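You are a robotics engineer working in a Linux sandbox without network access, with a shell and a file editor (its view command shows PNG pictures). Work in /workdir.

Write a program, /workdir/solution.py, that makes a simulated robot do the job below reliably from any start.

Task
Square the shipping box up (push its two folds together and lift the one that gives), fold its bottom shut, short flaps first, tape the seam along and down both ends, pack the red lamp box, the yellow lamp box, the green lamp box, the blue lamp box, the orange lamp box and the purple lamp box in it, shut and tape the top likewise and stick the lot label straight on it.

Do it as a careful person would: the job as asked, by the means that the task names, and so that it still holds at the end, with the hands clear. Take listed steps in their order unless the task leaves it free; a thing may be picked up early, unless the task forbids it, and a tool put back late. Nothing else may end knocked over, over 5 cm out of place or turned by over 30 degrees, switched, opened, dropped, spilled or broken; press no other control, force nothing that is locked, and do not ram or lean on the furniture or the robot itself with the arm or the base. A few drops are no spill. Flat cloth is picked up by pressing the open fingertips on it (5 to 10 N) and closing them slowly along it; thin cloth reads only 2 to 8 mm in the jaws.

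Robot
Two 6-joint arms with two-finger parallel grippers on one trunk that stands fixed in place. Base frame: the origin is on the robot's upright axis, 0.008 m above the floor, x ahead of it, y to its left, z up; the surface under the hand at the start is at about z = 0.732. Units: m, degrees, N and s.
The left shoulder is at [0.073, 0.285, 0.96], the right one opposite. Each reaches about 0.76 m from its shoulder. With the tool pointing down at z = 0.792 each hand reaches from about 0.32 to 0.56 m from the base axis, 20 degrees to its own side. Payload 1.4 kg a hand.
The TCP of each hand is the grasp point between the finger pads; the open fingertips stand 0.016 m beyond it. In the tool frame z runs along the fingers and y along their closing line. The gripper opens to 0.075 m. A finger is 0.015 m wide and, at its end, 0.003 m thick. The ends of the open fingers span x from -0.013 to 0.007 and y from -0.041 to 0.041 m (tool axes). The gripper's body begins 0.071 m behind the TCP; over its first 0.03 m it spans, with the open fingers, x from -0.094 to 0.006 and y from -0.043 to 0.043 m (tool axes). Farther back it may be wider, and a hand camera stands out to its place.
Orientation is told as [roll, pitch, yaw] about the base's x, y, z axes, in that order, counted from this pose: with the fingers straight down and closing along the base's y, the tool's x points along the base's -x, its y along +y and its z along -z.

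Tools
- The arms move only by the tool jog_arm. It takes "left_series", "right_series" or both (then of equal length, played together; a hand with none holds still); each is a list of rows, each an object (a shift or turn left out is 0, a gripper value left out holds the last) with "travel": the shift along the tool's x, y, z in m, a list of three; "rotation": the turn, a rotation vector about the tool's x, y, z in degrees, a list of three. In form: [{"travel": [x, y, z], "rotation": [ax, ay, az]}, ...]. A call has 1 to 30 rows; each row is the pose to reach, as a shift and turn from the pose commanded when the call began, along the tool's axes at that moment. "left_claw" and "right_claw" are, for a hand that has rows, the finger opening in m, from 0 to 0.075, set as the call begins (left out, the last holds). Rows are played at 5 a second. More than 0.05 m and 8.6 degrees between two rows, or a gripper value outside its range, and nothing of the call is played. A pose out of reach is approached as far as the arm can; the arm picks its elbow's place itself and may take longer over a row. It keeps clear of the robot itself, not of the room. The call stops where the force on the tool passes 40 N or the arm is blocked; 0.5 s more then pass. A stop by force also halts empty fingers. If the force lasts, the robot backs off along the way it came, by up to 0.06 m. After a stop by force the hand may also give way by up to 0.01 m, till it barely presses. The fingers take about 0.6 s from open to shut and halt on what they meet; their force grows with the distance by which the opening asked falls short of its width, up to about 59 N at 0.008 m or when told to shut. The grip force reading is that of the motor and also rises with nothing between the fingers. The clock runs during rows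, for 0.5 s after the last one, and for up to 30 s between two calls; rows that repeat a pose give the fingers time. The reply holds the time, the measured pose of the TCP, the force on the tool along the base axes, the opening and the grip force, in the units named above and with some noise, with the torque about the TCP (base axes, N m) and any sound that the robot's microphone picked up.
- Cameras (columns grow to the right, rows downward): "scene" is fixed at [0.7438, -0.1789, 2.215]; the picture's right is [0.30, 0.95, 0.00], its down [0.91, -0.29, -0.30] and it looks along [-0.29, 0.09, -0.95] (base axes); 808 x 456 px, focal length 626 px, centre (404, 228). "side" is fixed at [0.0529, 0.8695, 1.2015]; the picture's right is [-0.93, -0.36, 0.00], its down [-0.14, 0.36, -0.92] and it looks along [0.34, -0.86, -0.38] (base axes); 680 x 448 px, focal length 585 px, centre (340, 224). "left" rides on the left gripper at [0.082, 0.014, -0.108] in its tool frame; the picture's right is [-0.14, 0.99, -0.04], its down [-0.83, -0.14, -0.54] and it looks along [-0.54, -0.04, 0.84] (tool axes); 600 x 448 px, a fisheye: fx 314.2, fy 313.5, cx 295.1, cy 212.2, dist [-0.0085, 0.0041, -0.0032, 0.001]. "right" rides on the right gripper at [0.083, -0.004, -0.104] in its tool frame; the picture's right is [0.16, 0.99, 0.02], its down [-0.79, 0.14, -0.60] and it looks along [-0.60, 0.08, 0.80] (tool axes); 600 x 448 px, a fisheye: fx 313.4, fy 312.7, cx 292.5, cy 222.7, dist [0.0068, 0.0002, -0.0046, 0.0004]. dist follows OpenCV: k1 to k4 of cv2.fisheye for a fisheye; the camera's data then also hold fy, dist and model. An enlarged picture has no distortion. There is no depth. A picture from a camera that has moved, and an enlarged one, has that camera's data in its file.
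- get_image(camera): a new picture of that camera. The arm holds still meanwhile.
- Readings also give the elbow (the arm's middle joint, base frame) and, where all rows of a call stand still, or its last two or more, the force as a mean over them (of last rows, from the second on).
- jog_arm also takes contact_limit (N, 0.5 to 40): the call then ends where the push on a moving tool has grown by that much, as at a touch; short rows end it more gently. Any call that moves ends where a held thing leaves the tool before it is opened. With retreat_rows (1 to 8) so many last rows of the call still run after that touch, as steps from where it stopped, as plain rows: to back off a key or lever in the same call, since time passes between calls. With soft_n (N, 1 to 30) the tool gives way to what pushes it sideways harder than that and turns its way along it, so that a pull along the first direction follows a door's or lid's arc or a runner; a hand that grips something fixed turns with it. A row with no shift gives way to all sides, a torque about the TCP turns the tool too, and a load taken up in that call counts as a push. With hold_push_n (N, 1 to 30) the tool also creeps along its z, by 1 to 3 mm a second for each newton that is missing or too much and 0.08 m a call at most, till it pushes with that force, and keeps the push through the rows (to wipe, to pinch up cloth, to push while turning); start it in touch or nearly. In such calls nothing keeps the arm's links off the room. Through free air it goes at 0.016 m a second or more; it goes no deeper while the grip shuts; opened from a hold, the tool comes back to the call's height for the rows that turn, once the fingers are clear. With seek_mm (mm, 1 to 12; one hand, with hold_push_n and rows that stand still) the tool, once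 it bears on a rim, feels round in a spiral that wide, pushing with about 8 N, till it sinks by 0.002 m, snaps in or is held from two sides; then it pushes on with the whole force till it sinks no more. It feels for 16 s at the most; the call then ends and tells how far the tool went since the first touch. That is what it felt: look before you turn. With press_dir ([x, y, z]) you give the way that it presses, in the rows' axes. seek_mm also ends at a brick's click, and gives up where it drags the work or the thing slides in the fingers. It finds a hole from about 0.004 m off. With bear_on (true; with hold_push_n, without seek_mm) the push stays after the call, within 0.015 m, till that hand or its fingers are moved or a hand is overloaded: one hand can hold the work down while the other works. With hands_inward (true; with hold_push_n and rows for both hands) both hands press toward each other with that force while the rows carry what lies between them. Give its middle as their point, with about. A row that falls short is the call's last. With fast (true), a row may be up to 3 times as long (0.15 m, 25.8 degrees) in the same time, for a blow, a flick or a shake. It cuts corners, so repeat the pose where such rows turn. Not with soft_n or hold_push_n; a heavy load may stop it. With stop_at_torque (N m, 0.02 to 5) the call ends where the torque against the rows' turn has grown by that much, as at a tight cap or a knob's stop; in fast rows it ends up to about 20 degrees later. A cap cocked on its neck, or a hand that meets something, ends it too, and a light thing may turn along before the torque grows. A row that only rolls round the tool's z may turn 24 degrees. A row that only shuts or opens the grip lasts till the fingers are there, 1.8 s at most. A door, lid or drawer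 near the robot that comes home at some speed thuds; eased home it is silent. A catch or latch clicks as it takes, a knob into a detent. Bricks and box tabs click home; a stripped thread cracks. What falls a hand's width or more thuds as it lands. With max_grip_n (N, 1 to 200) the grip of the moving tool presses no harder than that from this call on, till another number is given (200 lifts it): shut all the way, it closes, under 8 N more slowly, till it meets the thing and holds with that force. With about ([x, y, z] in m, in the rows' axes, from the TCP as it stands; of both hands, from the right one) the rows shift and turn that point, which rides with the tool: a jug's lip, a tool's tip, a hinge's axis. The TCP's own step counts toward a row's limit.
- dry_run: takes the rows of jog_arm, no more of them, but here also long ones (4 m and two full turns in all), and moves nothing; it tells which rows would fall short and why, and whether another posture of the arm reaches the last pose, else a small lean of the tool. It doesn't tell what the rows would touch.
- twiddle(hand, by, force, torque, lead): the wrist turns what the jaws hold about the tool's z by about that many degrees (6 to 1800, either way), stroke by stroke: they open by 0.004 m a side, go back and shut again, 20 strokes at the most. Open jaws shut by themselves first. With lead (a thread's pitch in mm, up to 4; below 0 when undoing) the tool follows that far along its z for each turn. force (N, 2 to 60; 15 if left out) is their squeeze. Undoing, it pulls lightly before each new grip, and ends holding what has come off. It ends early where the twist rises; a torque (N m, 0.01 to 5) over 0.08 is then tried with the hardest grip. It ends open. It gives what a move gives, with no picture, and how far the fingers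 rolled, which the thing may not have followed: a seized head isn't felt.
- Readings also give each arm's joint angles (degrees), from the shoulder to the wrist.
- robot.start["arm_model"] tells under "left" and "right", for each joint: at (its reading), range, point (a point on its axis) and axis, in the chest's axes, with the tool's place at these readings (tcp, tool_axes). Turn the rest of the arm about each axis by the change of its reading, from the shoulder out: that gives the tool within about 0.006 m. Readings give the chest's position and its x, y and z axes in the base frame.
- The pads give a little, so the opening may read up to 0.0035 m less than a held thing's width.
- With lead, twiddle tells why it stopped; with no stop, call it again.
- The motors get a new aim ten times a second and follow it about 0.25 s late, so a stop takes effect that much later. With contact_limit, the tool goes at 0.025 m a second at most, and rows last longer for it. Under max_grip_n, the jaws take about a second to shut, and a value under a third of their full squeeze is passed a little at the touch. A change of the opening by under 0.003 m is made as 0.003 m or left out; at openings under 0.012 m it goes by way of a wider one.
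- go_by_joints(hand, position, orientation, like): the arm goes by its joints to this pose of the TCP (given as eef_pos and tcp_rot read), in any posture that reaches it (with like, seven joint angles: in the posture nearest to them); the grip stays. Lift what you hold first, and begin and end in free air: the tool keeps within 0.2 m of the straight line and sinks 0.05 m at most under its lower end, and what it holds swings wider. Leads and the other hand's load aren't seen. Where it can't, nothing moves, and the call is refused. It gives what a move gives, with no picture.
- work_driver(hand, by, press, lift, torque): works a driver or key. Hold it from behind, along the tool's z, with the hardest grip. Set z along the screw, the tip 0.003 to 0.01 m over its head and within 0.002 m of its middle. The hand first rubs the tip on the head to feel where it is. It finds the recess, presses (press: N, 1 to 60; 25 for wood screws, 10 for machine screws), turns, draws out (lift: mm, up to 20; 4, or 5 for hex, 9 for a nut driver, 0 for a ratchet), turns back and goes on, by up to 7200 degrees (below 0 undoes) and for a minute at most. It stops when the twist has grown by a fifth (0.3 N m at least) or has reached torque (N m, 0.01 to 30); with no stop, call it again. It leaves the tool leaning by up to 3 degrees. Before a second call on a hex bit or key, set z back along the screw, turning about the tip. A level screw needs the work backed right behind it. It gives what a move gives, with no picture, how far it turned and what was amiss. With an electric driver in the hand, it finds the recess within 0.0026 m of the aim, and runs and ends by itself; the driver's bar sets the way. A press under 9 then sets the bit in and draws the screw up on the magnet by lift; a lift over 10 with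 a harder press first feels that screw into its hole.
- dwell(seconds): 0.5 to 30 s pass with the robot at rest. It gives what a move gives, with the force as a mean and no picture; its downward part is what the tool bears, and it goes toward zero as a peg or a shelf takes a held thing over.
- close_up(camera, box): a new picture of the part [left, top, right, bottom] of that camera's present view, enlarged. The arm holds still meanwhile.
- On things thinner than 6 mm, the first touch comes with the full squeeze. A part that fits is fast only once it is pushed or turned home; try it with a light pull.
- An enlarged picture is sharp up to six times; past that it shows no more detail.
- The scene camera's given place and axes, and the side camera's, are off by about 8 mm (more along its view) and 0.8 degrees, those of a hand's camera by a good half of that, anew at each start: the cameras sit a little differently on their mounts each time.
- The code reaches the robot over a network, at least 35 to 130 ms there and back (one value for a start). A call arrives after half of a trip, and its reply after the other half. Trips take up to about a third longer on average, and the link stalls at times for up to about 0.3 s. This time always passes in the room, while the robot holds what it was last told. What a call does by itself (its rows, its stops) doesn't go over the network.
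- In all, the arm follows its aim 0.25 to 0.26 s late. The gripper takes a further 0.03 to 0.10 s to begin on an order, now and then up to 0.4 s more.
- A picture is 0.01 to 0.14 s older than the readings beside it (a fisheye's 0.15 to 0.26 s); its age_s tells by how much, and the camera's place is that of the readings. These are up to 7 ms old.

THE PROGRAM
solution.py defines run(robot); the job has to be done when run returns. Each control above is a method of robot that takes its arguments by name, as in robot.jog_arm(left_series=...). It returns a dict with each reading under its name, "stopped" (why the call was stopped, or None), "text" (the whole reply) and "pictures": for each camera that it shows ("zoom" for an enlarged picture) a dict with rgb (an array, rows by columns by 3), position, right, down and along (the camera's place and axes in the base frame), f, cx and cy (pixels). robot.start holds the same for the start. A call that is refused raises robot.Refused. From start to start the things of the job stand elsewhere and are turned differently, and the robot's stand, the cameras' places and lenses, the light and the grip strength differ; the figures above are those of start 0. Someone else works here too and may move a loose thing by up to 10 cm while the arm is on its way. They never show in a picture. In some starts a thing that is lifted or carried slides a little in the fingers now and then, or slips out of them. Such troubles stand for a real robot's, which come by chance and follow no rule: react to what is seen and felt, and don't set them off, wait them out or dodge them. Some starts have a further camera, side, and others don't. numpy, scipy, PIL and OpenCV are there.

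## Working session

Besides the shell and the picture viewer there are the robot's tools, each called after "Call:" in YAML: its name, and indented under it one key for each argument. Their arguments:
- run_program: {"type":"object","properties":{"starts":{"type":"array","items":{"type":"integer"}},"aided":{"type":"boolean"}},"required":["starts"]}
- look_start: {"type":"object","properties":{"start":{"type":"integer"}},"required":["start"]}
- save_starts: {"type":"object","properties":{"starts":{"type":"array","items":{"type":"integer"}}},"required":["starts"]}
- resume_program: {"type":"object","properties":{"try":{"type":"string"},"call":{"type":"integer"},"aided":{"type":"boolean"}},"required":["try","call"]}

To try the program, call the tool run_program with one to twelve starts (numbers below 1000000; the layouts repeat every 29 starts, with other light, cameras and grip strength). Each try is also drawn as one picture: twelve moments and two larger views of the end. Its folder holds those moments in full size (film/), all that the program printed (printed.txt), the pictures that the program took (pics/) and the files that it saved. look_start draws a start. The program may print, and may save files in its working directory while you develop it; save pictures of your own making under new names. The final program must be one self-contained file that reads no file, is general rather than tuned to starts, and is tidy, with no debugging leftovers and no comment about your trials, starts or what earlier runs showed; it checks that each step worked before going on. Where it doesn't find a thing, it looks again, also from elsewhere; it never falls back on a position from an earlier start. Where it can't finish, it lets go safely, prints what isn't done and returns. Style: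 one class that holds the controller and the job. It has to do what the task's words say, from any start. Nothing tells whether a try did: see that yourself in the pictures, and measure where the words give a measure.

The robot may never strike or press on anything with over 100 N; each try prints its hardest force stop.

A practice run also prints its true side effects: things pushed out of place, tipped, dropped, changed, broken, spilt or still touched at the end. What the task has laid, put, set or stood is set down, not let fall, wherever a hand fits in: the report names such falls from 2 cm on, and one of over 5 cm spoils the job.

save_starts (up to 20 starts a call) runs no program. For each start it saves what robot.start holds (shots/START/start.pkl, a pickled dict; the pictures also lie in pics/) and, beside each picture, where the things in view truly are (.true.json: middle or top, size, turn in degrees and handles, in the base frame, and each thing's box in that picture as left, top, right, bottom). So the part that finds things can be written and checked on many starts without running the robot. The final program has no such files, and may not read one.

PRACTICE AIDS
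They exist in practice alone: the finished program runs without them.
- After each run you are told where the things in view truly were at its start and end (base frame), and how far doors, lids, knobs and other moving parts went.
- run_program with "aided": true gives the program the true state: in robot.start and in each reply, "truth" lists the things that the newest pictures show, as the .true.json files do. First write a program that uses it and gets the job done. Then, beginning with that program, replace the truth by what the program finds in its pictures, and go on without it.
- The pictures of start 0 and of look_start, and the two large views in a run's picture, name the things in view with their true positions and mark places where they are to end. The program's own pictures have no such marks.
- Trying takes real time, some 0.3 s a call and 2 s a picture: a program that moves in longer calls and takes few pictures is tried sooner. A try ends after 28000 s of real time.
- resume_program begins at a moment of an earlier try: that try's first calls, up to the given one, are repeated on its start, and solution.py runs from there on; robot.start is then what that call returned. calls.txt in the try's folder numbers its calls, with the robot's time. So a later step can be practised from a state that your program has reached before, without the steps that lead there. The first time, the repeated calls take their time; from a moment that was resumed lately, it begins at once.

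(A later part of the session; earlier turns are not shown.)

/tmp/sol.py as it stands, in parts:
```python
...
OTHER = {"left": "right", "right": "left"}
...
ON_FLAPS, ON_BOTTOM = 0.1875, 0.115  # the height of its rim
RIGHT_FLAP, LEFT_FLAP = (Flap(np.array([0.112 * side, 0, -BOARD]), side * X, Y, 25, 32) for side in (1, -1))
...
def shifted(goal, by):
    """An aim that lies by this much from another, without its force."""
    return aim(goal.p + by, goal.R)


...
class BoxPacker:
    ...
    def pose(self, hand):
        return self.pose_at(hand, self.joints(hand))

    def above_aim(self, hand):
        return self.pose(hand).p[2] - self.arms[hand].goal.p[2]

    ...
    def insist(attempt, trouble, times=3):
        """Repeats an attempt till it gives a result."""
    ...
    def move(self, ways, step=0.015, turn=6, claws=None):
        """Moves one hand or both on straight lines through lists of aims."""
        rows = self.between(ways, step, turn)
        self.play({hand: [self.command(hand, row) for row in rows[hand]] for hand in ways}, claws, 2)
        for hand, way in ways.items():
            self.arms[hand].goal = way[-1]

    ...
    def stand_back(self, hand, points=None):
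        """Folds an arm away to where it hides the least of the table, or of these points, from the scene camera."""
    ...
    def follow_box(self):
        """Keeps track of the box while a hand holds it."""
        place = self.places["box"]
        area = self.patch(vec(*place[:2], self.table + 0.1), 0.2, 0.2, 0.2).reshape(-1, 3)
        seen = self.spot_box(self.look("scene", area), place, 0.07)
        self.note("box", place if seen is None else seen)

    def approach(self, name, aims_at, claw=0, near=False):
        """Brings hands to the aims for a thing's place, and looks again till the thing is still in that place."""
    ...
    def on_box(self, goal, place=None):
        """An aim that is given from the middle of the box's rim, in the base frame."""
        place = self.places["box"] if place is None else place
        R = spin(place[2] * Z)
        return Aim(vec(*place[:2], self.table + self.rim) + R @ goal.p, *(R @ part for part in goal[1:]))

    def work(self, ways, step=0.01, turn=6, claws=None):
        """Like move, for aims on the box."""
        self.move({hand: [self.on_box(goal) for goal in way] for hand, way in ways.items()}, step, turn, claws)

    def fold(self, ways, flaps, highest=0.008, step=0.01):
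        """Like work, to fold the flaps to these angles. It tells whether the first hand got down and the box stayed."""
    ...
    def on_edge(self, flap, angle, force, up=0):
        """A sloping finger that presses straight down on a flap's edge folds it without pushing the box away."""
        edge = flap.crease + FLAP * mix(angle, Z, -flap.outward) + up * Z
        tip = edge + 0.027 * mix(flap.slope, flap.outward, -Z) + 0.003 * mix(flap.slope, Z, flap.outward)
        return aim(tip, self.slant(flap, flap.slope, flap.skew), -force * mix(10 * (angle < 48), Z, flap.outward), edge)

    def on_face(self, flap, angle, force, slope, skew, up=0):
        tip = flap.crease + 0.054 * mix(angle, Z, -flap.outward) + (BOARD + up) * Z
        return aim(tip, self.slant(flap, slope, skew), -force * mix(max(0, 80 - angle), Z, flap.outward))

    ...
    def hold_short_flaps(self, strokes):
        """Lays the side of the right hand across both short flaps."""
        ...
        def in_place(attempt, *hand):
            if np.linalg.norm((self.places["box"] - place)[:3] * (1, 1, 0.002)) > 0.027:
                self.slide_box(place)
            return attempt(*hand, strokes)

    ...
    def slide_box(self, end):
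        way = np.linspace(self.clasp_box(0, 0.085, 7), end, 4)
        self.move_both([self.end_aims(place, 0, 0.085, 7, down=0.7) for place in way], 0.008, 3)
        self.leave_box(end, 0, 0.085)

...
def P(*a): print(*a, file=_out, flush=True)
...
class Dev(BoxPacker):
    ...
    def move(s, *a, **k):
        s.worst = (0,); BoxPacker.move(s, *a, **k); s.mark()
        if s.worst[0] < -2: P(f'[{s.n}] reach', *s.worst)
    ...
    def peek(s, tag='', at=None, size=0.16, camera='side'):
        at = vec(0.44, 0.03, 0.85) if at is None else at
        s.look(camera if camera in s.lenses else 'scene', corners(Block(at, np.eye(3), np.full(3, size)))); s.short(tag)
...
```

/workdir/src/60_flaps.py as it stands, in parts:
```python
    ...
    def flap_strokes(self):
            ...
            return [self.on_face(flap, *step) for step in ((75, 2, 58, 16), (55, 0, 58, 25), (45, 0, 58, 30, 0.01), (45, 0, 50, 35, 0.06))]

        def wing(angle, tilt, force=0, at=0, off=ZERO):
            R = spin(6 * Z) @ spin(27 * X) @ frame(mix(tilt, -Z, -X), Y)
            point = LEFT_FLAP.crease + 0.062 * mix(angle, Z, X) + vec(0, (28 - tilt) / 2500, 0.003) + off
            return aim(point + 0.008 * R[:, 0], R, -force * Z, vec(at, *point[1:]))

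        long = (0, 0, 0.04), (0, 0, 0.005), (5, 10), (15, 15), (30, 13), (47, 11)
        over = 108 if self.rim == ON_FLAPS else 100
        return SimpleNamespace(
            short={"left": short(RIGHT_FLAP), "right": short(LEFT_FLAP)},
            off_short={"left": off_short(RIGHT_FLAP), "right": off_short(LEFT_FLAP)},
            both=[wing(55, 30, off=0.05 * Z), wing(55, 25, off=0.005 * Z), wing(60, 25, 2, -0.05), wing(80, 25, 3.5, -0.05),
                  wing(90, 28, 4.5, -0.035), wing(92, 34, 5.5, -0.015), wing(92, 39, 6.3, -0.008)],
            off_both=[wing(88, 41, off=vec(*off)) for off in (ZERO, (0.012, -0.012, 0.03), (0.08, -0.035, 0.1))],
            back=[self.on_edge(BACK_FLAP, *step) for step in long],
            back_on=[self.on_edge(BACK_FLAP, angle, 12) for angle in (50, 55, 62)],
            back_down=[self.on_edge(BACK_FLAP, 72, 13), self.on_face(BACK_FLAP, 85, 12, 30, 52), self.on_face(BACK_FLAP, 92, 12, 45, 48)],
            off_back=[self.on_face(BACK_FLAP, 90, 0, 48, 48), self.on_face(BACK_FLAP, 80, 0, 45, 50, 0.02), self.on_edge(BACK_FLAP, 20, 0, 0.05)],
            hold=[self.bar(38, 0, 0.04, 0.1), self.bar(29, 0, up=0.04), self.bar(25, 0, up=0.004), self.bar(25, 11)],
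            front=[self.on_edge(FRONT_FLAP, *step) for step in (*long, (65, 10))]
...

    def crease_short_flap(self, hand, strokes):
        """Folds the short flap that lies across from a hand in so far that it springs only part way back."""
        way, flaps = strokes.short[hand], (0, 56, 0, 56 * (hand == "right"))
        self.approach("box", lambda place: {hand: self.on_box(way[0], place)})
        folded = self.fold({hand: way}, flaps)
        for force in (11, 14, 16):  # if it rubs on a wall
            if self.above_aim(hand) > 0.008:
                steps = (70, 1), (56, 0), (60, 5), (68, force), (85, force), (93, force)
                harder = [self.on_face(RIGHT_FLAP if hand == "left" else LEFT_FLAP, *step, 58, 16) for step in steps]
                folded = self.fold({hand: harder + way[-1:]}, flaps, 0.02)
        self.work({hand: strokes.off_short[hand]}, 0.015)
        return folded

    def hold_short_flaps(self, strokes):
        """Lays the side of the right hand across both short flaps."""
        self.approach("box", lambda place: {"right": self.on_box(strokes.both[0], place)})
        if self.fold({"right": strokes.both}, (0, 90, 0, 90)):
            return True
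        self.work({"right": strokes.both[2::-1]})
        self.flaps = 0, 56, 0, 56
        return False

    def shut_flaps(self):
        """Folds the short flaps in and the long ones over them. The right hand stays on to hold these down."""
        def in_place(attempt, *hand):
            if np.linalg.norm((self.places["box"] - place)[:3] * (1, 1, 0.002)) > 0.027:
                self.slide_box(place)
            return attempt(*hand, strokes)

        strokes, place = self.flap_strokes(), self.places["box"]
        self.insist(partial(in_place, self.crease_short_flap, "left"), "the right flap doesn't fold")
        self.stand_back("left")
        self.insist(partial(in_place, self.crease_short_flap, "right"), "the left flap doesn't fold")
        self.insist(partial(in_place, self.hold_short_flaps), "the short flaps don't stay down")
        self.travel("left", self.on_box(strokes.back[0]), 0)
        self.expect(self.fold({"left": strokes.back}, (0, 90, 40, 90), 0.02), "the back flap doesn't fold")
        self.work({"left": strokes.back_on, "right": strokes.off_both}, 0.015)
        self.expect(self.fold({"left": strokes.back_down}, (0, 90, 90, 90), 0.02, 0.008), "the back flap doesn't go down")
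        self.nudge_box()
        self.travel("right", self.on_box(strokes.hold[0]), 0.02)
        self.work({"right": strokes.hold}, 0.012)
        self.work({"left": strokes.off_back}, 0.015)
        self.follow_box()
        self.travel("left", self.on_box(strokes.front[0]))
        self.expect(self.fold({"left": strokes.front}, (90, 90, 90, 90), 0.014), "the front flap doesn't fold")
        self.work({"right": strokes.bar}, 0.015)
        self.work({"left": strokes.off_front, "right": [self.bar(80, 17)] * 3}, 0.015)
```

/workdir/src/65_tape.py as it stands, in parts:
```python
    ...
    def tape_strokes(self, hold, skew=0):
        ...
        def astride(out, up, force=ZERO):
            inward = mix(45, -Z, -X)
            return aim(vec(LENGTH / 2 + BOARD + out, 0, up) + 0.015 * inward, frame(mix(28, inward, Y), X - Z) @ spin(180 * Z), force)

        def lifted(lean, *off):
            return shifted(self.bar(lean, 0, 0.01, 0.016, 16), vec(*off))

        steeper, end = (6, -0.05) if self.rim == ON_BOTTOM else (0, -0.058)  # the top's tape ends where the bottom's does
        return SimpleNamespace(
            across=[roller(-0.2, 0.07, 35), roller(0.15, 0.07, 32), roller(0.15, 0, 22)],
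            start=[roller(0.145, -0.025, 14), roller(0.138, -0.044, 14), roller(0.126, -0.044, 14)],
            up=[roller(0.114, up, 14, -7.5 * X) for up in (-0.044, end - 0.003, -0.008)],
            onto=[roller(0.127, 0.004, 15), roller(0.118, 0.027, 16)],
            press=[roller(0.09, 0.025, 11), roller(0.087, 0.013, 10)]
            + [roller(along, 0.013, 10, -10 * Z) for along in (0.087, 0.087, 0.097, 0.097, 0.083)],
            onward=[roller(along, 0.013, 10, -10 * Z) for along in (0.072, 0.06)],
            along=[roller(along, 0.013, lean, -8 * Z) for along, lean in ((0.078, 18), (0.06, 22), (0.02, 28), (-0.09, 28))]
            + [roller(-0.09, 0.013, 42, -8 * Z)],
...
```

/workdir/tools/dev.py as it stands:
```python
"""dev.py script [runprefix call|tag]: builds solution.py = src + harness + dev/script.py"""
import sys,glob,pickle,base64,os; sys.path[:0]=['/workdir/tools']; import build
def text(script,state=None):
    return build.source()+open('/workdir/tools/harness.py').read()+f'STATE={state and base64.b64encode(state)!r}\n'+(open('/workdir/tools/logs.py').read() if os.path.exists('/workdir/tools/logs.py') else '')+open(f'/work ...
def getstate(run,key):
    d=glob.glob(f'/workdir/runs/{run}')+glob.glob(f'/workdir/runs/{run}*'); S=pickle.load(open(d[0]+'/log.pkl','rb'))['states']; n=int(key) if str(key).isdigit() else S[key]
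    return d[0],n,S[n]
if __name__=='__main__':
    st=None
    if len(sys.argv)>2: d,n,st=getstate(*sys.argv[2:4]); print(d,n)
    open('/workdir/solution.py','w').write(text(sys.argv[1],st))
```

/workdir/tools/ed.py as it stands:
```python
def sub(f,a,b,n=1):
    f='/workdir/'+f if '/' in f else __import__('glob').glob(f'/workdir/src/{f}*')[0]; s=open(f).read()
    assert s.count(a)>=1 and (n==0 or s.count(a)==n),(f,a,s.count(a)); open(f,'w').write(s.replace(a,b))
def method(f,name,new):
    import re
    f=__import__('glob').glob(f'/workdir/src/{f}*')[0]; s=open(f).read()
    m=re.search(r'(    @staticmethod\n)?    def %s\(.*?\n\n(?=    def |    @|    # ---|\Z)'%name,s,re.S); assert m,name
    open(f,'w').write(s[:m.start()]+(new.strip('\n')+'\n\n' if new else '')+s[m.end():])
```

View /workdir/view/a.png

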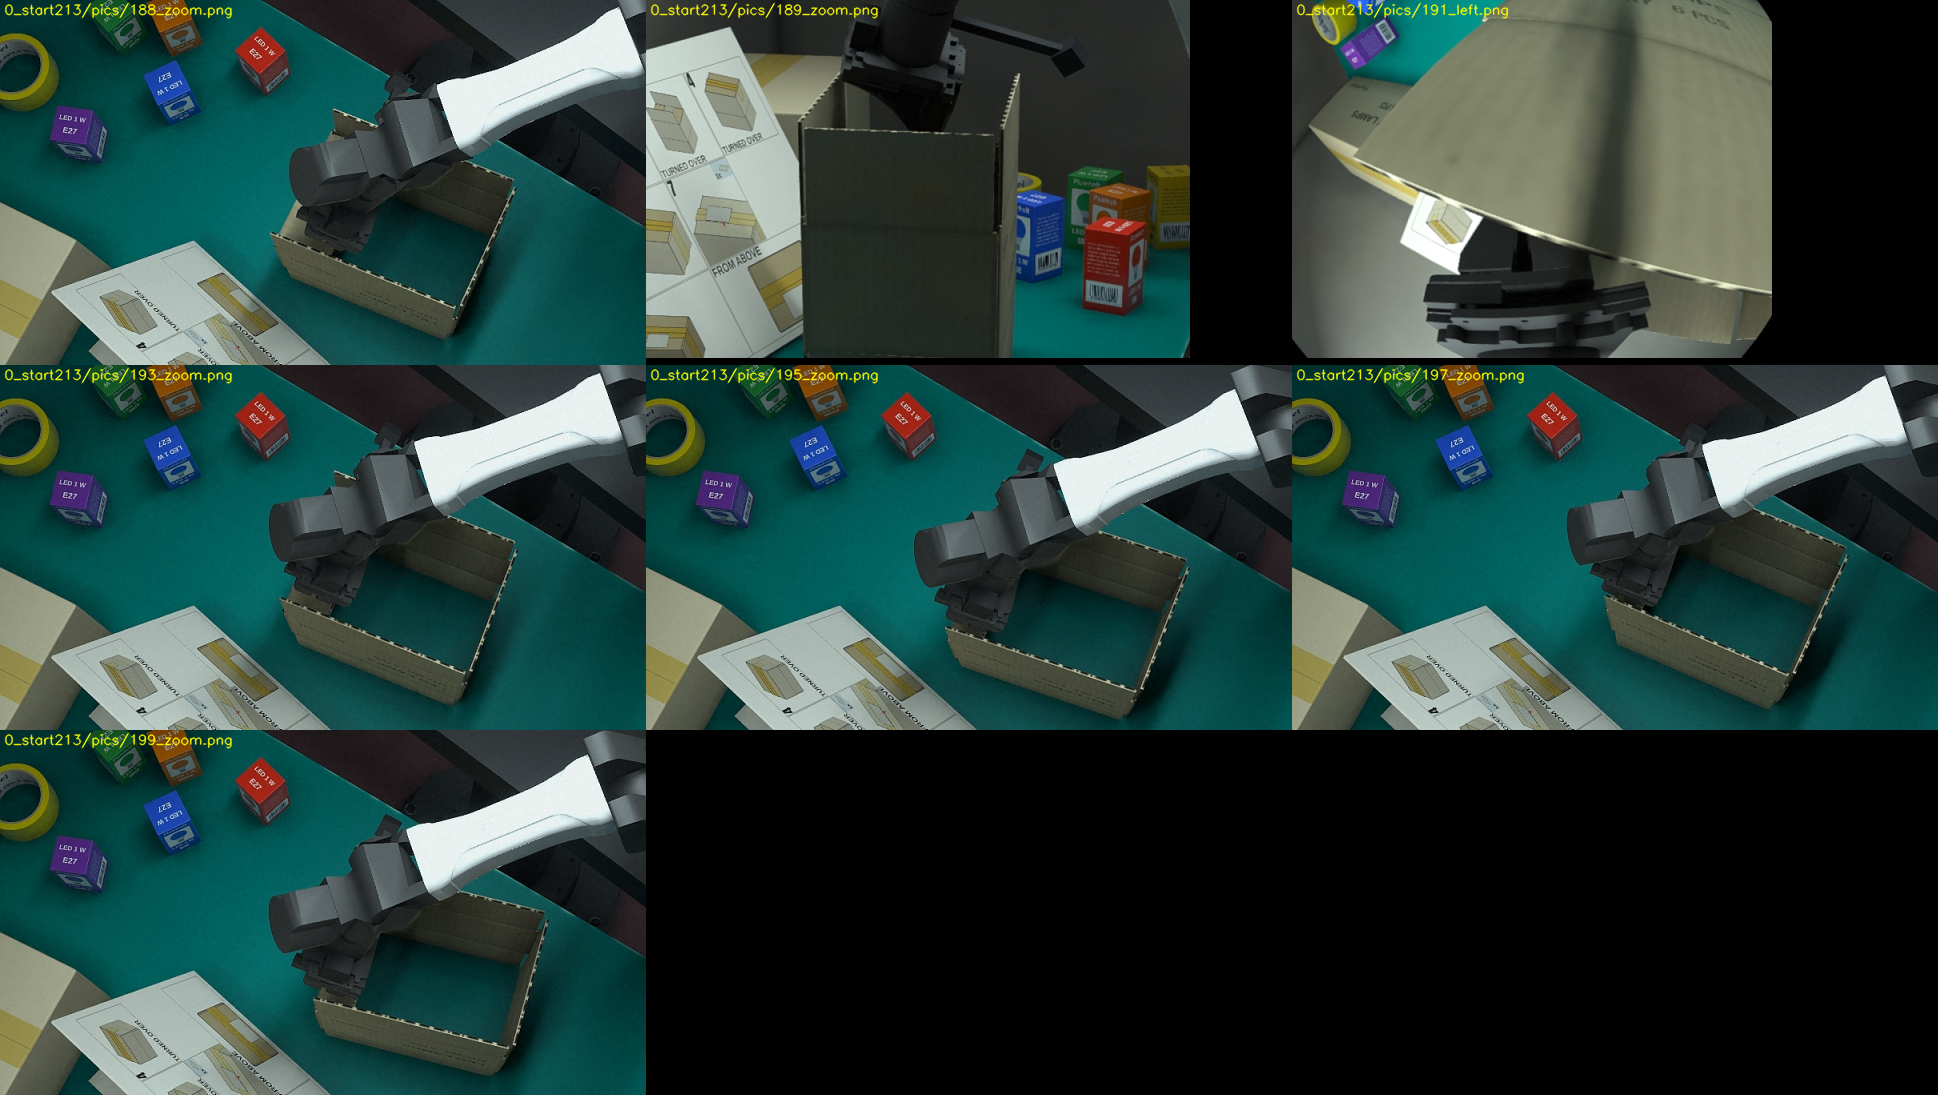

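```bash
cd /workdir && grep -n "flap_strokes\|strokes.short\|off_short" src/*.py | cut -c1-220; cat src/55_square.py
```

```text
src/60_flaps.py:47:    def flap_strokes(self):
src/60_flaps.py:54:        def off_short(flap):
src/60_flaps.py:66:            off_short={"left": off_short(RIGHT_FLAP), "right": off_short(LEFT_FLAP)},
src/60_flaps.py:82:        way, flaps = strokes.short[hand], (0, 56, 0, 56 * (hand == "right"))
src/60_flaps.py:90:        self.work({hand: strokes.off_short[hand]}, 0.015)
src/60_flaps.py:109:        strokes, place = self.flap_strokes(), self.places["box"]
src/65_tape.py:69:        strokes, apart = self.flap_strokes(), ("carton", "box", "table")
src/65_tape.py:71:        hardest = [("right", goal) for goal in (strokes.short["right"][-1], *strokes.both[2::4], strokes.hold[-1])]
src/65_tape.py:72:        hardest += [("left", goal) for goal in (*strokes.short["left"][2::6], strokes.front[3])]
    # ------------------------------------------------------------------ squaring the carton up

    def fold_aims(self, place, points, tilts=(28, 15), squeeze=0, down=0, across=0):
        """Aims with the shut fingertips on the two folds, which lie at these points (along u, up)."""
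        u, a = mix(place[2], X, Y), mix(place[2], Y, -X)
        tips = [vec(*place[:2], self.table) + along * u + across * a + up * Z for along, up in points]
        push = squeeze * unit(tips[1] - tips[0])
        return {hand: self.leaned(hand, aim(tip, spin(-SIDE[hand] * tilt * a) @ frame(-Z, -u), force), u, range(8, 45, 7))
                for hand, tip, tilt, force in zip(HANDS, tips, tilts, (push - down * Z, -push))}

    def opening_aims(self, place, rise, tip):
        """The right wall has risen off the table by rise degrees, and the front wall by tip.

        While the folds are sharp, the tips aim under them, so that any slipping takes them deeper.
        """
        hinge = vec(LENGTH / 2 + 0.002, np.interp(rise, (42, 75), (-0.012, 0.002)))
        points = [hinge + 0.222 * mix(tip, -X, Y)[:2], hinge + 0.15 * mix(rise, X, Y)[:2]]
        tilts = np.interp(tip, (0, 15, 55), (28, 34, 45)), np.interp(rise, (28, 56, 90), (15, 30, 46))
        return self.fold_aims(place, points, tilts, np.interp(rise, (32, 56, 75), (8, 4.5, 3)))

    def lift_aim(self, crease, yaw, pitch, skew, depth=0.047):
        """A pinch on a long flap that points down toward its crease by pitch degrees."""
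        u, inward = mix(yaw, X, Y), mix(pitch, mix(yaw, Y, -X), -Z)
        return aim(crease - (FLAP - depth) * inward, frame(mix(skew, inward, u), np.cross(u, inward)))

    def upper_crease(self, place):
        corner = place[3] if len(place) > 3 else 90
        return (vec(*place[:2], self.table + 1.5 * BOARD) + WIDTH * mix(corner, mix(place[2], X, Y), Z)
                - HEIGHT / 2 * mix(place[2], Y, -X))

    def lift_ease(self, place, pitch, skew):
        aims = [self.lift_aim(self.upper_crease(place), place[2], pitch, skew, depth) for depth in (0.047, -0.02)]
        return self.ease("left", aims, ("carton", "arm"), 0.05) - (pitch + abs(skew)) / 200

    @staticmethod
    def sliding_way(start, end):
        """Places on the flat carton's way, which first leads off from the things at its right."""
        return [start[:3], *np.linspace(start[:3] - 0.015 * mix(start[2], X, Y), end, 4)]

    def squaring_ease(self, place):
        """How well the carton can be brought to a place and opened there."""
        gaps = [self.gap(wire(self.lying_carton(*step)[6:]), ("carton", "table"))
                for step in self.sliding_way(self.places["carton"], place)]
        free = min(1, gaps[-1] / 0.025, self.on_map(self.inland, place) / 0.02 - 3) + 100 * min(0, min(gaps) - min(gaps[0], 0.015))
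        if free < 0:
            return free - 9
        steps = [self.fold_aims(place, FOLDS + vec((-0.011, 0), (0.011, 0)), down=5)]
        steps += [self.opening_aims(place, *angles) for angles in ((30, 0), (56, 34), (90, 53), (90, 0))]
        lift = max(self.lift_ease(place, pitch, skew) for pitch, skew in ((8, 14), (20, 20)))
        return free + self.ease_of_both(steps, ["carton"]) + lift - 2 * np.linalg.norm((place - SQUARING) * (1, 1, 0.003))

    def reach_folds(self, plan):
        """Sets the fingertips down beside the flat carton, after a last look.

        plan gives their hold: their tilts and their place across. This returns that hold, or None where they can't get down.
        """
        outside = FOLDS + vec((-0.011, 0.003), (0.011, 0.003))
        for _ in range(4):
            before, hold = self.places["carton"], plan()
            for hand, goal in self.fold_aims(before, outside + (0, 0.1), **hold).items():
                self.travel(hand, goal, 0)
            place = self.locate("carton", "left")
            above, beside = (self.fold_aims(place, outside + (0, up), **hold) for up in (0.1, 0))
            if (all(np.linalg.norm(self.pose(hand).p - above[hand].p) < 0.015 for hand in HANDS) and not self.things_moved()
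                    and self.ease_of_both([beside], ["carton"]) > 0):
                self.move_both([above, beside], 0.012)
                return hold
        return None

    def slide_carton(self, end):
        """Takes the flat carton between the fingertips and slides it to a place."""
        def hold_of(numbers):
            return {"tilts": numbers[:2], "across": numbers[2]}

        def score(numbers):
            steps = [self.fold_aims(place, FOLDS + vec((-0.011, 0), (0.011, 0)), **hold_of(numbers))
                     for place in self.sliding_way(self.places["carton"], end)]
            footing = min(self.on_map(self.inland, aims["left"].p) for aims in steps)
            return (self.ease_of_both(steps, ["carton"]) + min(1, footing / 0.02)
                    - np.abs(numbers - (15, 3, -0.02)) @ (0.005, 0.005, 1))

        hold = self.reach_folds(lambda: hold_of(self.choose(score, [(-10, 22), (-25, 10), (-0.115, 0.04)], 8, 6)))
        if hold is None:
            return
        way = self.sliding_way(self.places["carton"], end)
        beside = [self.fold_aims(way[0], FOLDS + vec((-out, 0), (out, 0.003)), down=2, **hold) for out in (0.011, -0.001)]
        self.move_both(beside, 0.005)
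        self.move_both([self.fold_aims(place, FOLDS + vec((0, 0), (0, 0.003)), squeeze=4, down=1.5, **hold) for place in way])
        self.move_both([self.fold_aims(end, FOLDS + vec((-0.011, up), (0.011, up)), **hold) for up in (0.004, 0.1)])
        self.note("carton", vec(*end, *self.places["carton"][3:]))

    def folds_held(self, place):
        """Whether the carton is still between the fingertips: if one slips off, the left one runs on."""
        return (self.pose("left").p[:2] - place[:2]) @ mix(place[2], X, Y)[:2] < FOLDS[0, 0] + 0.008

    def touch_right_fold(self, place, height):
        """Sets the right fingertips against the fold's edge at a height that is measured up from the table."""
        def aims(out, up, squeeze=0):
            return self.fold_aims(place, FOLDS + vec((0, 0), (out, up)), squeeze=squeeze, down=3)

        self.move_both([aims(0.01, 0.003), aims(0.01, -0.009)], 0.005)
        tip = self.pose("right")
        wanted = min(tip.p[2] - self.table, 0.003) + height - np.abs(tip.R[2]) @ (0.0065, 0.006, 0)
        up = wanted + 0.001
        for _ in range(4):
            self.move_both([aims(0.008, up), aims(-0.001, up), aims(0, up, 5)], 0.004)
            miss = self.table + wanted - self.pose("right").p[2]
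            P("fold", round(miss, 4))
            if abs(miss) < 0.0013 or not self.folds_held(place):
                break
            up += 0.8 * miss
        return self.folds_held(place)

    def crack_open(self, place, gape):
        """Lifts the right fold a little and pushes the folds together. It tells whether the carton gave."""
        def apart():
            return np.linalg.norm(self.pose("left").p - self.pose("right").p)

        self.move_both([self.fold_aims(place, FOLDS + vec((-0.011, 0), (0.011, 0.003)), down=3)], 0.005)
        for _ in range(3):
            if gape > 15:
                self.move_both([self.opening_aims(place, gape, 0)], 0.005)
            elif not self.touch_right_fold(place, next(self.fold_heights)):
                break
            if gape > 24:
                return True
            lying, flat = {hand: arm.goal for hand, arm in self.arms.items()}, apart()
            raised = [FOLDS[0], FOLDS[0] + flat * mix(12, X, Y)[:2]]
            self.move_both([{hand: goal._replace(force=1.6 * goal.force) for hand, goal in lying.items()}])
            for squeeze in range(8, 27, 3):
                self.move_both([self.fold_aims(place, raised, squeeze=squeeze, down=3 + squeeze / 8)] * 2, 0.008, 3)
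                if apart() < flat - 0.002 - 0.0007 * squeeze:
                    P(squeeze, round(flat - apart(), 4))
                    return apart() > flat - 0.003 * squeeze
            self.move_both([self.fold_aims(place, raised, squeeze=5, down=3), lying], 0.008, 3)
        return False

    def squaring_place(self):
        """Where the carton can best be opened. Lamp boxes that leave no good place are first set aside."""
        for spare in (3, 2, 1, 0):
            best = self.choose(self.squaring_ease, [(0.39, 0.53), (-0.08, 0.28), (-115, -60)], 12, 14)
            P("   squaring place", best, self.squaring_ease(best))
            if self.squaring_ease(best) > 2.62 or not spare:
                return best
            self.set_aside(min(HUES, key=lambda name: np.linalg.norm(self.places[name][:2] - SQUARING[:2])))

    def square_up(self):
        """Opens the carton so far past square that it springs back to square. It tells whether it did."""
        best, gape = self.squaring_place(), self.places["carton"][3:].sum()
        if gape < 30 and self.squaring_ease(best) > self.squaring_ease(self.places["carton"][:3]) + 0.06:
            self.slide_carton(best)
        if self.reach_folds(dict) is None or self.squaring_ease(self.places["carton"][:3]) < 1:
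            return False
        place, gape = self.places["carton"][:3], self.places["carton"][3:].sum()
        gave = self.crack_open(place, gape)
        if gave:
            self.move_both([self.opening_aims(place, max(rise, gape), tip)
                            for rise, tip in ((30, 0), (32, 15), (42, 27), (56, 34), (75, 40), (90, 45), (90, 53))])
            self.call("dwell", seconds=8)
            self.move_both([self.opening_aims(place, 90, tip) for tip in (45, 30, 20, 10, 0)])
            self.note("carton", vec(*place, 90))
        u = mix(place[2], X, Y)
        self.move_both([{hand: shifted(self.arms[hand].goal, by)
                         for hand, by in zip(HANDS, (0.03 * Z - 0.025 * u, 0.02 * Z + 0.04 * gave * u))}])
        for hand in HANDS:
            self.stand_back(hand)
        opened = self.locate("carton", "left", vec(*place, 90), 0.16)
        P(place, opened)
        self.short("squared")
        self.note("carton", opened[:3] if opened[3] < 9 else opened)
        return opened[3] > 82

    def stand_up(self):
        """Takes the lying carton by a bottom flap and stands it on its top flaps."""
        place, target = self.places["carton"], self.work_place()
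        pitch, skew = self.choose(lambda angles: self.lift_ease(place, *angles), [(5, 25), (12, 22)])
        crease, yaw = self.upper_crease(place), place[2]
        pinch = self.lift_aim(crease, yaw, pitch, skew)
        self.travel("left", shifted(pinch, -0.075 * mix(yaw, Y, -X)), 0.05)
        self.move({"left": [pinch]})
        self.grip("left", 0)
        a = mix(target[2], Y, -X)
        edge = vec(*target[:2], self.table + 0.011) - 0.06 * a
        arc = [self.lift_aim(edge + 0.241 * mix(angle + 39.5, -a, Z), target[2], 66, skew) for angle in (63, 72, 82, 92)]
        self.move({"left": [self.lift_aim(crease + 0.11 * Z, yaw, 50, skew), shifted(arc[0], 0.02 * Z)]}, 0.012)
        self.peek("carried")
        self.move({"left": arc[:1]}, 0.004)
        self.peek("set")
        self.grip("left", 0.035)
        self.move({"left": arc[1:]}, 0.008)
        self.move({"left": [shifted(arc[-1], 0.07 * Z - 0.01 * a)]})
        del self.obstacles["carton"]
        self.note("box", target)
        self.stand_back("left")
        P(target)
        self.locate("box", "left")
```

```bash
cd /workdir && cat > /tmp/p1.py <<'E'
import sys; sys.path[:0]=['/workdir/tools']
from ed import *
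sub('60','''    def flap_strokes(self):
        """The ways of the hands that shut the flaps."""
        def short(flap):
            steps = (0, 0, 0.04), (0, 0, 0.005), (4, 8), (14, 11.5), (29, 9), (44, 7), (60, 5.5)
            return ([self.on_edge(flap, *step) for step in steps]
                    + [self.on_face(flap, angle, 5, slope, 16) for angle, slope in ((78, 43), (92, 54), (over, 58))])

        def off_short(flap):
            return [self.on_face(flap, *step) for step in ((75, 2, 58, 16), (55, 0, 58, 25), (45, 0, 58, 30, 0.01), (45, 0, 50, 35, 0.06))]

''','''    def short_stroke(self, flap, firm=1, bent=False):
        """The way of the finger that creases a short flap, which stands upright or is already bent."""
        lead = ((30, 0, 0.05), (30, 0, 0.005), (44, 3.5)) if bent else ((0, 0, 0.04), (0, 0, 0.005), (4, 8), (14, 11.5), (29, 9), (44, 7.2))
        over = 108 if self.rim == ON_FLAPS else 100
        return ([self.on_edge(flap, *step) for step in (*lead, (62, 6.3 * firm))]
                + [self.on_face(flap, angle, force * firm, slope, 16) for angle, force, slope in ((78, 6.3, 43), (92, 5.7, 54), (over, 5.4, 58))])

    def flap_strokes(self):
        """The ways of the hands that shut the flaps."""
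''')
sub('60','''        over = 108 if self.rim == ON_FLAPS else 100
        return SimpleNamespace(
            short={"left": short(RIGHT_FLAP), "right": short(LEFT_FLAP)},
            off_short={"left": off_short(RIGHT_FLAP), "right": off_short(LEFT_FLAP)},
''','''        return SimpleNamespace(
''')
method('60','crease_short_flap','''    def keep_box_at(self, place):
        if np.linalg.norm((self.places["box"] - place)[:3] * (1, 1, 0.002)) > 0.027:
            self.slide_box(place)

    def crease_short_flap(self, hand, flap, place):
        """Folds the short flap that lies across from a hand in so far that it springs only part way back."""
        firm, bent = 1, False
        for _ in range(4):
            self.keep_box_at(place)
            way = self.short_stroke(flap, firm, bent)
            self.approach("box", lambda place: {hand: self.on_box(way[0], place)})
            if self.fold({hand: way}, (0, 56, 0, 56 * (hand == "right"))):
                steps = (75, 2, 58, 16), (55, 0, 58, 25), (45, 0, 58, 30, 0.01), (45, 0, 50, 35, 0.06)
                return self.work({hand: [self.on_face(flap, *step) for step in steps]}, 0.015)
            P("   AGAIN: short flap")
            firm, bent = firm + 0.2 * (self.above_aim(hand) > 0.008), True
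            self.move({hand: [shifted(self.pose(hand), up * Z) for up in (0, 0.11)]})
            self.follow_box()
        raise RuntimeError(f"the {OTHER[hand]} flap doesn't fold")
''')
sub('60','''    def hold_short_flaps(self, strokes):
        """Lays the side of the right hand across both short flaps."""
''','''    def hold_short_flaps(self, strokes, place):
        """Lays the side of the right hand across both short flaps."""
        self.keep_box_at(place)
''')
sub('60','''        def in_place(attempt, *hand):
            if np.linalg.norm((self.places["box"] - place)[:3] * (1, 1, 0.002)) > 0.027:
                self.slide_box(place)
            return attempt(*hand, strokes)

''','')
sub('60','''        self.insist(partial(in_place, self.crease_short_flap, "left"), "the right flap doesn't fold")
''','''        self.crease_short_flap("left", RIGHT_FLAP, place)
''')
sub('60','''        self.insist(partial(in_place, self.crease_short_flap, "right"), "the left flap doesn't fold")
''','''        self.crease_short_flap("right", LEFT_FLAP, place)
''')
sub('60','partial(in_place, self.hold_short_flaps)','partial(self.hold_short_flaps, strokes, place)')
sub('65','strokes.short["right"][-1]','self.short_stroke(LEFT_FLAP)[-1]')
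sub('65','*strokes.short["left"][2::6]','*self.short_stroke(RIGHT_FLAP)[2::6]')
E
./py /tmp/p1.py; cat > dev/d69.py <<'E'
def main(s):
    place=s.places['box']; s.crease_short_flap('left',RIGHT_FLAP,place); s.peek('off',camera='scene')
    s.stand_back('left'); s.crease_short_flap('right',LEFT_FLAP,place); s.peek('off',camera='scene')
E
cat > dev/d70.py <<'E'
def main(s):
    place=s.places['box']; hand='left'
    s.move({hand: [shifted(s.pose(hand), up * Z) for up in (0, 0.11)]}); s.follow_box(); s.short('lifted')
    ss=s.short_stroke; s.short_stroke=lambda f,firm=1,bent=False: ss(f,firm+.2,True)
    s.crease_short_flap('left',RIGHT_FLAP,place); s.peek('off',camera='scene'); del s.short_stroke
E
./py tools/dev.py d70 139_start213 154
```

```text
/workdir/runs/139_start213 154
```

Call:
resume_program:
  try: "139_start213"
  call: 154
  aided: true

```text
start 213: the program ran to its end; ended at 325 s after 8 calls; force stops 0; side effects: none; picture: runs/141_start213/film.png
truly, at the start (base frame, m): red lamp box middle [0.346, -0.217, 0.775], turned 84.0 degrees; shipping box inside top [0.373, 0.165, 0.811], turned -112.0 degrees; yellow lamp box middle [0.43, -0.211, 0.775], turned -143.0 degrees; green lamp box middle [0.424, -0.406, 0.775], turned -8.0 degrees; blue lamp box middle [0.454, -0.281, 0.775], turned -24.0 degrees; orange lamp box middle [0.378, -0.344, 0.775], turned 153.0 degrees; purple lamp box middle [0.572, -0.337, 0.775], turned 121.0 degrees; lot label middle [0.335, 0.534, 0.808], turned -76.0 degrees; shipping box back bottom flap middle [0.275, 0.043, 0.743], turned to 0.0 degrees (shut 90.0, open 0.0); shipping box right bottom flap middle [0.265, 0.009, 0.737], turned to -0.0 degrees (shut 90.0, open 0.0);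 shipping box back wall middle [0.362, 0.008, 0.743], turned to 178.0 degrees (shut 90.0, open 0.0); shipping box right wall middle [0.348, -0.025, 0.737], turned to 2.0 degrees (shut 90.0, open 0.0); shipping box front bottom flap middle [0.332, 0.182, 0.734], turned to 0.0 degrees (shut 90.0, open 0.0); shipping box left bottom flap middle [0.349, 0.213, 0.741], turned to 0.0 degrees (shut 90.0, open 0.0); shipping box back top flap middle [0.449, -0.028, 0.743], turned to 0.0 degrees (shut 90.0, open 0.0); shipping box right top flap middle [0.432, -0.059, 0.737], turned to -0.0 degrees (shut 90.0, open 0.0)
truly, at the end (base frame, m): shipping box middle [0.352, 0.077, 0.864], turned -75.0 degrees; red lamp box middle [0.346, -0.217, 0.775], turned 84.0 degrees; shipping box inside top [0.426, 0.098, 0.914], turned -75.0 degrees; yellow lamp box middle [0.348, -0.45, 0.775], turned -58.0 degrees; green lamp box middle [0.424, -0.406, 0.775], turned -8.0 degrees; blue lamp box middle [0.454, -0.281, 0.775], turned -24.0 degrees; orange lamp box middle [0.378, -0.344, 0.775], turned 153.0 degrees; purple lamp box middle [0.572, -0.337, 0.775], turned 121.0 degrees; lot label middle [0.335, 0.534, 0.808], turned -76.0 degrees; shipping box right bottom flap middle [0.449, 0.018, 0.936], turned to 58.0 degrees (shut 90.0, open 0.0); shipping box front bottom flap middle [0.352, 0.077, 0.958], turned to 0.0 degrees (shut 90.0, open 0.0); shipping box back bottom flap middle [0.502, 0.111, 0.958], turned to -0.0 degrees (shut 90.0, open 0.0); shipping box right wall middle [0.457, -0.014, 0.864], turned to 87.2 degrees (shut 90.0, open 0.0); shipping box back wall middle [0.502, 0.111, 0.864], turned to 92.8 degrees (shut 90.0, open 0.0); shipping box left bottom flap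 middle [0.397, 0.202, 0.954], turned to 0.0 degrees (shut 90.0, open 0.0); shipping box left wall middle [0.397, 0.202, 0.864], turned to 87.2 degrees (shut 90.0, open 0.0)
truly, parts that move: shipping box back bottom flap turns from 90 (shut) to 0 (open) degrees: 0 at the start, 0 to 0 on the way, -0 at the end; shipping box right bottom flap turns from 90 (shut) to 0 (open) degrees: -0 at the start, -0 to 113.6 on the way, 58 at the end; shipping box back wall turns from 90 (shut) to 0 (open) degrees: 178 at the start, 90.9 to 178 on the way, 92.8 at the end; shipping box right wall turns from 90 (shut) to 0 (open) degrees: 2 at the start, 2 to 89.1 on the way, 87.2 at the end; shipping box front bottom flap turns from 90 (shut) to 0 (open) degrees: 0 at the start, 0 to 0 on the way, 0 at the end; shipping box left bottom flap turns from 90 (shut) to 0 (open) degrees: 0 at the start, 0 to 0 on the way, 0 at the end; shipping box back top flap turns from 90 (shut) to 0 (open) degrees: 0 at the start, 0 to 0 on the way, 0 at the end; shipping box right top flap turns from 90 (shut) to 0 (open) degrees: -0 at the start, -0 to -0 on the way, -0 at the end
```

```bash
cd /workdir && cat runs/141_start213/out.txt | cut -c1-200; ./py tools/dev.py d69 139_start213 150
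```

```text
   box [  0.428   0.079 -74.525  88.021   0.993  56.054  -0.32   -0.937] 0.99
  [156] lifted T: [0.356, 0.065, 0.864] -75.0 90 in [0.43, 0.085, 0.914] th [87.0, 93.0] bb=0 fb=0 lb=0 rb=33
   box [  0.429   0.079 -74.508  88.086   0.792  56.105  -0.6    -0.306] 0.98
   box [  0.424   0.089 -74.683  89.256   0.346  56.089  -0.445  -0.1  ] 1.01
   miss left [ 1. -5. -2.]
  [160] (0, 56, 0, 0) T: [0.353, 0.071, 0.864] -75.0 90 in [0.427, 0.092, 0.914] th [89.1, 90.9] bb=0 fb=0 ft=1 rb=113 rt=0
  [162] off T: [0.352, 0.077, 0.864] -75.0 90 in [0.426, 0.098, 0.914] th [87.2, 92.8] bb=0 fb=0 lb=0 rb=58

== [162] t=324.9 end
/workdir/runs/139_start213 150
```

Call:
resume_program:
  try: "139_start213"
  call: 150
  aided: true

```text
start 213: the program ran to its end; ended at 331 s after 13 calls; force stops 0; side effects: none; picture: runs/142_start213/film.png
truly, at the start (base frame, m): red lamp box middle [0.346, -0.217, 0.775], turned 84.0 degrees; shipping box inside top [0.373, 0.165, 0.811], turned -112.0 degrees; yellow lamp box middle [0.43, -0.211, 0.775], turned -143.0 degrees; green lamp box middle [0.424, -0.406, 0.775], turned -8.0 degrees; blue lamp box middle [0.454, -0.281, 0.775], turned -24.0 degrees; orange lamp box middle [0.378, -0.344, 0.775], turned 153.0 degrees; purple lamp box middle [0.572, -0.337, 0.775], turned 121.0 degrees; lot label middle [0.335, 0.534, 0.808], turned -76.0 degrees; shipping box back bottom flap middle [0.275, 0.043, 0.743], turned to 0.0 degrees (shut 90.0, open 0.0); shipping box right bottom flap middle [0.265, 0.009, 0.737], turned to -0.0 degrees (shut 90.0, open 0.0); shipping box back wall middle [0.362, 0.008, 0.743], turned to 178.0 degrees (shut 90.0, open 0.0); shipping box right wall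 middle [0.348, -0.025, 0.737], turned to 2.0 degrees (shut 90.0, open 0.0); shipping box front bottom flap middle [0.332, 0.182, 0.734], turned to 0.0 degrees (shut 90.0, open 0.0); shipping box left bottom flap middle [0.349, 0.213, 0.741], turned to 0.0 degrees (shut 90.0, open 0.0); shipping box back top flap middle [0.449, -0.028, 0.743], turned to 0.0 degrees (shut 90.0, open 0.0); shipping box right top flap middle [0.432, -0.059, 0.737], turned to -0.0 degrees (shut 90.0, open 0.0)
truly, at the end (base frame, m): shipping box middle [0.363, 0.053, 0.864], turned -73.0 degrees; red lamp box middle [0.346, -0.217, 0.775], turned 84.0 degrees; shipping box inside top [0.437, 0.075, 0.914], turned -73.0 degrees; yellow lamp box middle [0.348, -0.45, 0.775], turned -58.0 degrees; green lamp box middle [0.424, -0.406, 0.775], turned -8.0 degrees; blue lamp box middle [0.454, -0.281, 0.775], turned -24.0 degrees; orange lamp box middle [0.378, -0.344, 0.775], turned 153.0 degrees; purple lamp box middle [0.572, -0.337, 0.775], turned 121.0 degrees; lot label middle [0.335, 0.534, 0.808], turned -76.0 degrees; shipping box left bottom flap middle [0.414, 0.148, 0.937], turned to 57.1 degrees (shut 90.0, open 0.0); shipping box front bottom flap middle [0.363, 0.053, 0.958], turned to 0.0 degrees (shut 90.0, open 0.0); shipping box back bottom flap middle [0.512, 0.091, 0.958], turned to 0.3 degrees (shut 90.0, open 0.0); shipping box left wall middle [0.406, 0.179, 0.864], turned to 87.5 degrees (shut 90.0, open 0.0); shipping box right bottom flap middle [0.462, -0.005, 0.938], turned to 54.8 degrees (shut 90.0, open 0.0); shipping box back wall middle [0.512, 0.091, 0.864], turned to 92.5 degrees (shut 90.0, open 0.0); shipping box right wall middle [0.47, -0.035, 0.864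], turned to 87.5 degrees (shut 90.0, open 0.0)
truly, parts that move: shipping box back bottom flap turns from 90 (shut) to 0 (open) degrees: 0 at the start, -10.3 to 0.3 on the way, 0.3 at the end; shipping box right bottom flap turns from 90 (shut) to 0 (open) degrees: -0 at the start, -0 to 108.2 on the way, 54.8 at the end; shipping box back wall turns from 90 (shut) to 0 (open) degrees: 178 at the start, 45 to 178 on the way, 92.5 at the end; shipping box right wall turns from 90 (shut) to 0 (open) degrees: 2 at the start, 2 to 135 on the way, 87.5 at the end; shipping box front bottom flap turns from 90 (shut) to 0 (open) degrees: 0 at the start, 0 to 0 on the way, 0 at the end; shipping box left bottom flap turns from 90 (shut) to 0 (open) degrees: 0 at the start, 0 to 112.2 on the way, 57.1 at the end; shipping box back top flap turns from 90 (shut) to 0 (open) degrees: 0 at the start, 0 to 0 on the way, 0 at the end; shipping box right top flap turns from 90 (shut) to 0 (open) degrees: -0 at the start, -0 to -0 on the way, -0 at the end
```

```bash
cd /workdir && cat runs/142_start213/out.txt | cut -c1-200; grep -n "" runs/139_start217/out.txt | sed -n '1,12p;40,90p' | cut -c1-170
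```

```text
   box [  0.434   0.067 -73.471  89.983  -0.359   2.292   0.202  -0.661] 0.98
   box [  0.432   0.072 -73.581  88.781   0.365  56.158  -0.288  -0.733] 0.96
   miss left [ 2. -2.  0.]
  [154] (0, 56, 0, 0) T: [0.36, 0.055, 0.864] -73.0 90 in [0.434, 0.077, 0.914] th [87.8, 92.2] bb=0 fb=0 ft=1 rb=108 rt=0
  [156] off T: [0.36, 0.06, 0.864] -73.0 90 in [0.433, 0.082, 0.914] th [87.3, 92.7] bb=0 fb=0 lb=0 rb=55
   box [  0.431   0.078 -73.272  87.008  -0.194  56.133  -0.343   0.657] 0.99
   box [  0.433   0.072 -73.144  87.031   0.712  56.263  -0.334  55.965] 1.01
   miss right [-7. -5.  2.]
  [161] (0, 56, 0, 56) T: [0.362, 0.055, 0.864] -73.0 90 in [0.435, 0.077, 0.914] th [87.4, 92.6] bb=0 fb=0 lb=112 lt=0 rb=54
[162] reach -12.8 right [46. 65. 14. 77. 83. 37.]
  [163] off T: [0.363, 0.053, 0.864] -73.0 90 in [0.437, 0.075, 0.914] th [87.5, 92.5] bb=0 fb=0 lb=57 rb=54

== [163] t=330.6 end
1:[67] reach (travel) -29.1 right [-90.  -0.  45. 116.  90.  -0.]
2:
3:== [80] t=132.0 s1
4:   done: find the things cpu 14
5:   seat [ 0.      0.0001 -0.0001 -0.0974  0.3305  0.1103] 0.93
6:   miss 0.00615162155625526
7:
8:== [96] t=165.6 s2
9:   done: lay the tape gun ready cpu 7
10:   squaring place [  0.4478   0.0613 -86.0165] 2.83065322081581
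11:fold 0.0006
12:17 0.0173
40:   miss left [-2. -1. -1.]
41:  [158] (0, 90, 40, 90) T: [0.38, 0.034, 0.869] -75.0 90 in [0.454, 0.054, 0.918] th [87.4, 92.6] bb=44 fb=-3 lb=95 lt=0 rb=102
42:   box [  0.446   0.043 -71.51   87.438  -0.     89.876  89.433  90.   ] 0.77
43:   miss left [-5.  9.  1.]
44:  [161] (0, 90, 90, 90) T: [0.373, 0.022, 0.869] -72.0 90 in [0.446, 0.046, 0.918] th [87.4, 92.6] bb=85 fb=-1 lb=89 lt=0 rb=89
45:   nudge 0 0.3 0.3
46:   box [  0.45    0.043 -72.77   87.889   0.     90.     90.126  90.   ] 0.84
47:[166] reach (travel) -42.2 left [ 11.  40.  14. 126.  24. -19.]
48:   box [  0.45    0.043 -72.431  87.609  90.     90.     90.087  90.   ] 0.9
49:   miss left [ -5. -12.   2.]
50:  [168] (90, 90, 90, 90) T: [0.374, 0.022, 0.869] -72.0 90 in [0.447, 0.046, 0.918] th [87.4, 92.6] bb=90 fb=90 lb=90 rb=90
51:
52:== [170] t=370.3 s5
53:   done: fold its bottom shut cpu 3
54:   box [  0.45    0.044 -71.721  87.542  90.     89.712  89.714  90.   ] 0.97
55:   taping ease 0.8018437893458783 -0.9563047559630355
56:   gun ease -12.53881100098476
57:   box [  0.451   0.045 -71.419  87.369  90.     89.693  89.518  90.   ] 0.99
58:   repark -12.53881100098476 -5.924693009059591 -6.512683494320621
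59:[184] reach (travel) -31.6 left [  1.  66.  14.  88.  45. -72.]
60:   seat [-0.0003 -0.0001 -0.     -0.1121  1.9341 -0.2244] 0.6
61:[187] reach -26.3 left [  1.  83.  14.  77.  44. -77.]
62:   miss 0.04481508233190046
63:[188] reach -26.0 left [  0.  83.  14.  77.  43. -78.]
64:[190] reach -28.9 left [  0.  79.  14.  81.  43. -78.]
65:[191] reach (travel) -32.6 left [ 0. 79. 14. 87. 71. 99.]
66:[197] reach (travel) -41.3 left [-2. 80. 14. 86. 71. 99.]
67:[200] reach (travel) -34.9 left [-2. 79. 14. 87. 71. 99.]
68:[201] reach -24.5 left [ -2.  79.  14.  81.  72. 100.]
69:   tilt 15 0.0398
70:[203] reach -34.9 left [-2. 79. 14. 87. 71. 99.]
71:   AGAIN: the tape gun doesn't stay seated in the fingers
72:   repark -6.972271472152672 -6.200493918002504 1.0
73:[204] reach (travel) -31.0 left [-5. 82. 14. 84. 58. 96.]
74:[207] reach -19.9 left [-5. 82. 14. 78. 58. 98.]
75:   tilt 15 0.0612
76:[209] reach -30.1 left [-6. 82. 14. 86. 58. 93.]
77:   AGAIN: the hand gets no hold of the tape gun
78:[210] reach (travel) -30.1 left [-6. 82. 14. 86. 58. 93.]
79:[213] reach -19.3 left [-6. 82. 14. 80. 58. 96.]
80:   tilt 15 0.0607
81:[215] reach -30.1 left [-6. 82. 14. 85. 58. 93.]
82:   AGAIN: the hand gets no hold of the tape gun
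83:[216] reach (travel) -30.1 left [-6. 82. 14. 85. 58. 93.]
84:[219] reach -19.4 left [-6. 82. 14. 79. 58. 96.]
85:   tilt 15 0.0601
86:[221] reach -30.4 left [-6. 82. 14. 86. 58. 93.]
87:   AGAIN: the hand gets no hold of the tape gun
88:ABORT  "solution.py", line 1828, in tape_right_end
89:    self.insist(partial(self.bring_gun, hold), "the tape gun doesn't stay seated in the fingers", 5)
90:    ~~~~~~~~~~~^^^^^^^^^^^^^^^^^^^^^^^^^^^^^^^^^^^^^^^^^^^^^^^^^^^^^^^^^^^^^^^^^^^^^^^^^^^^^^^^^^^^^
```

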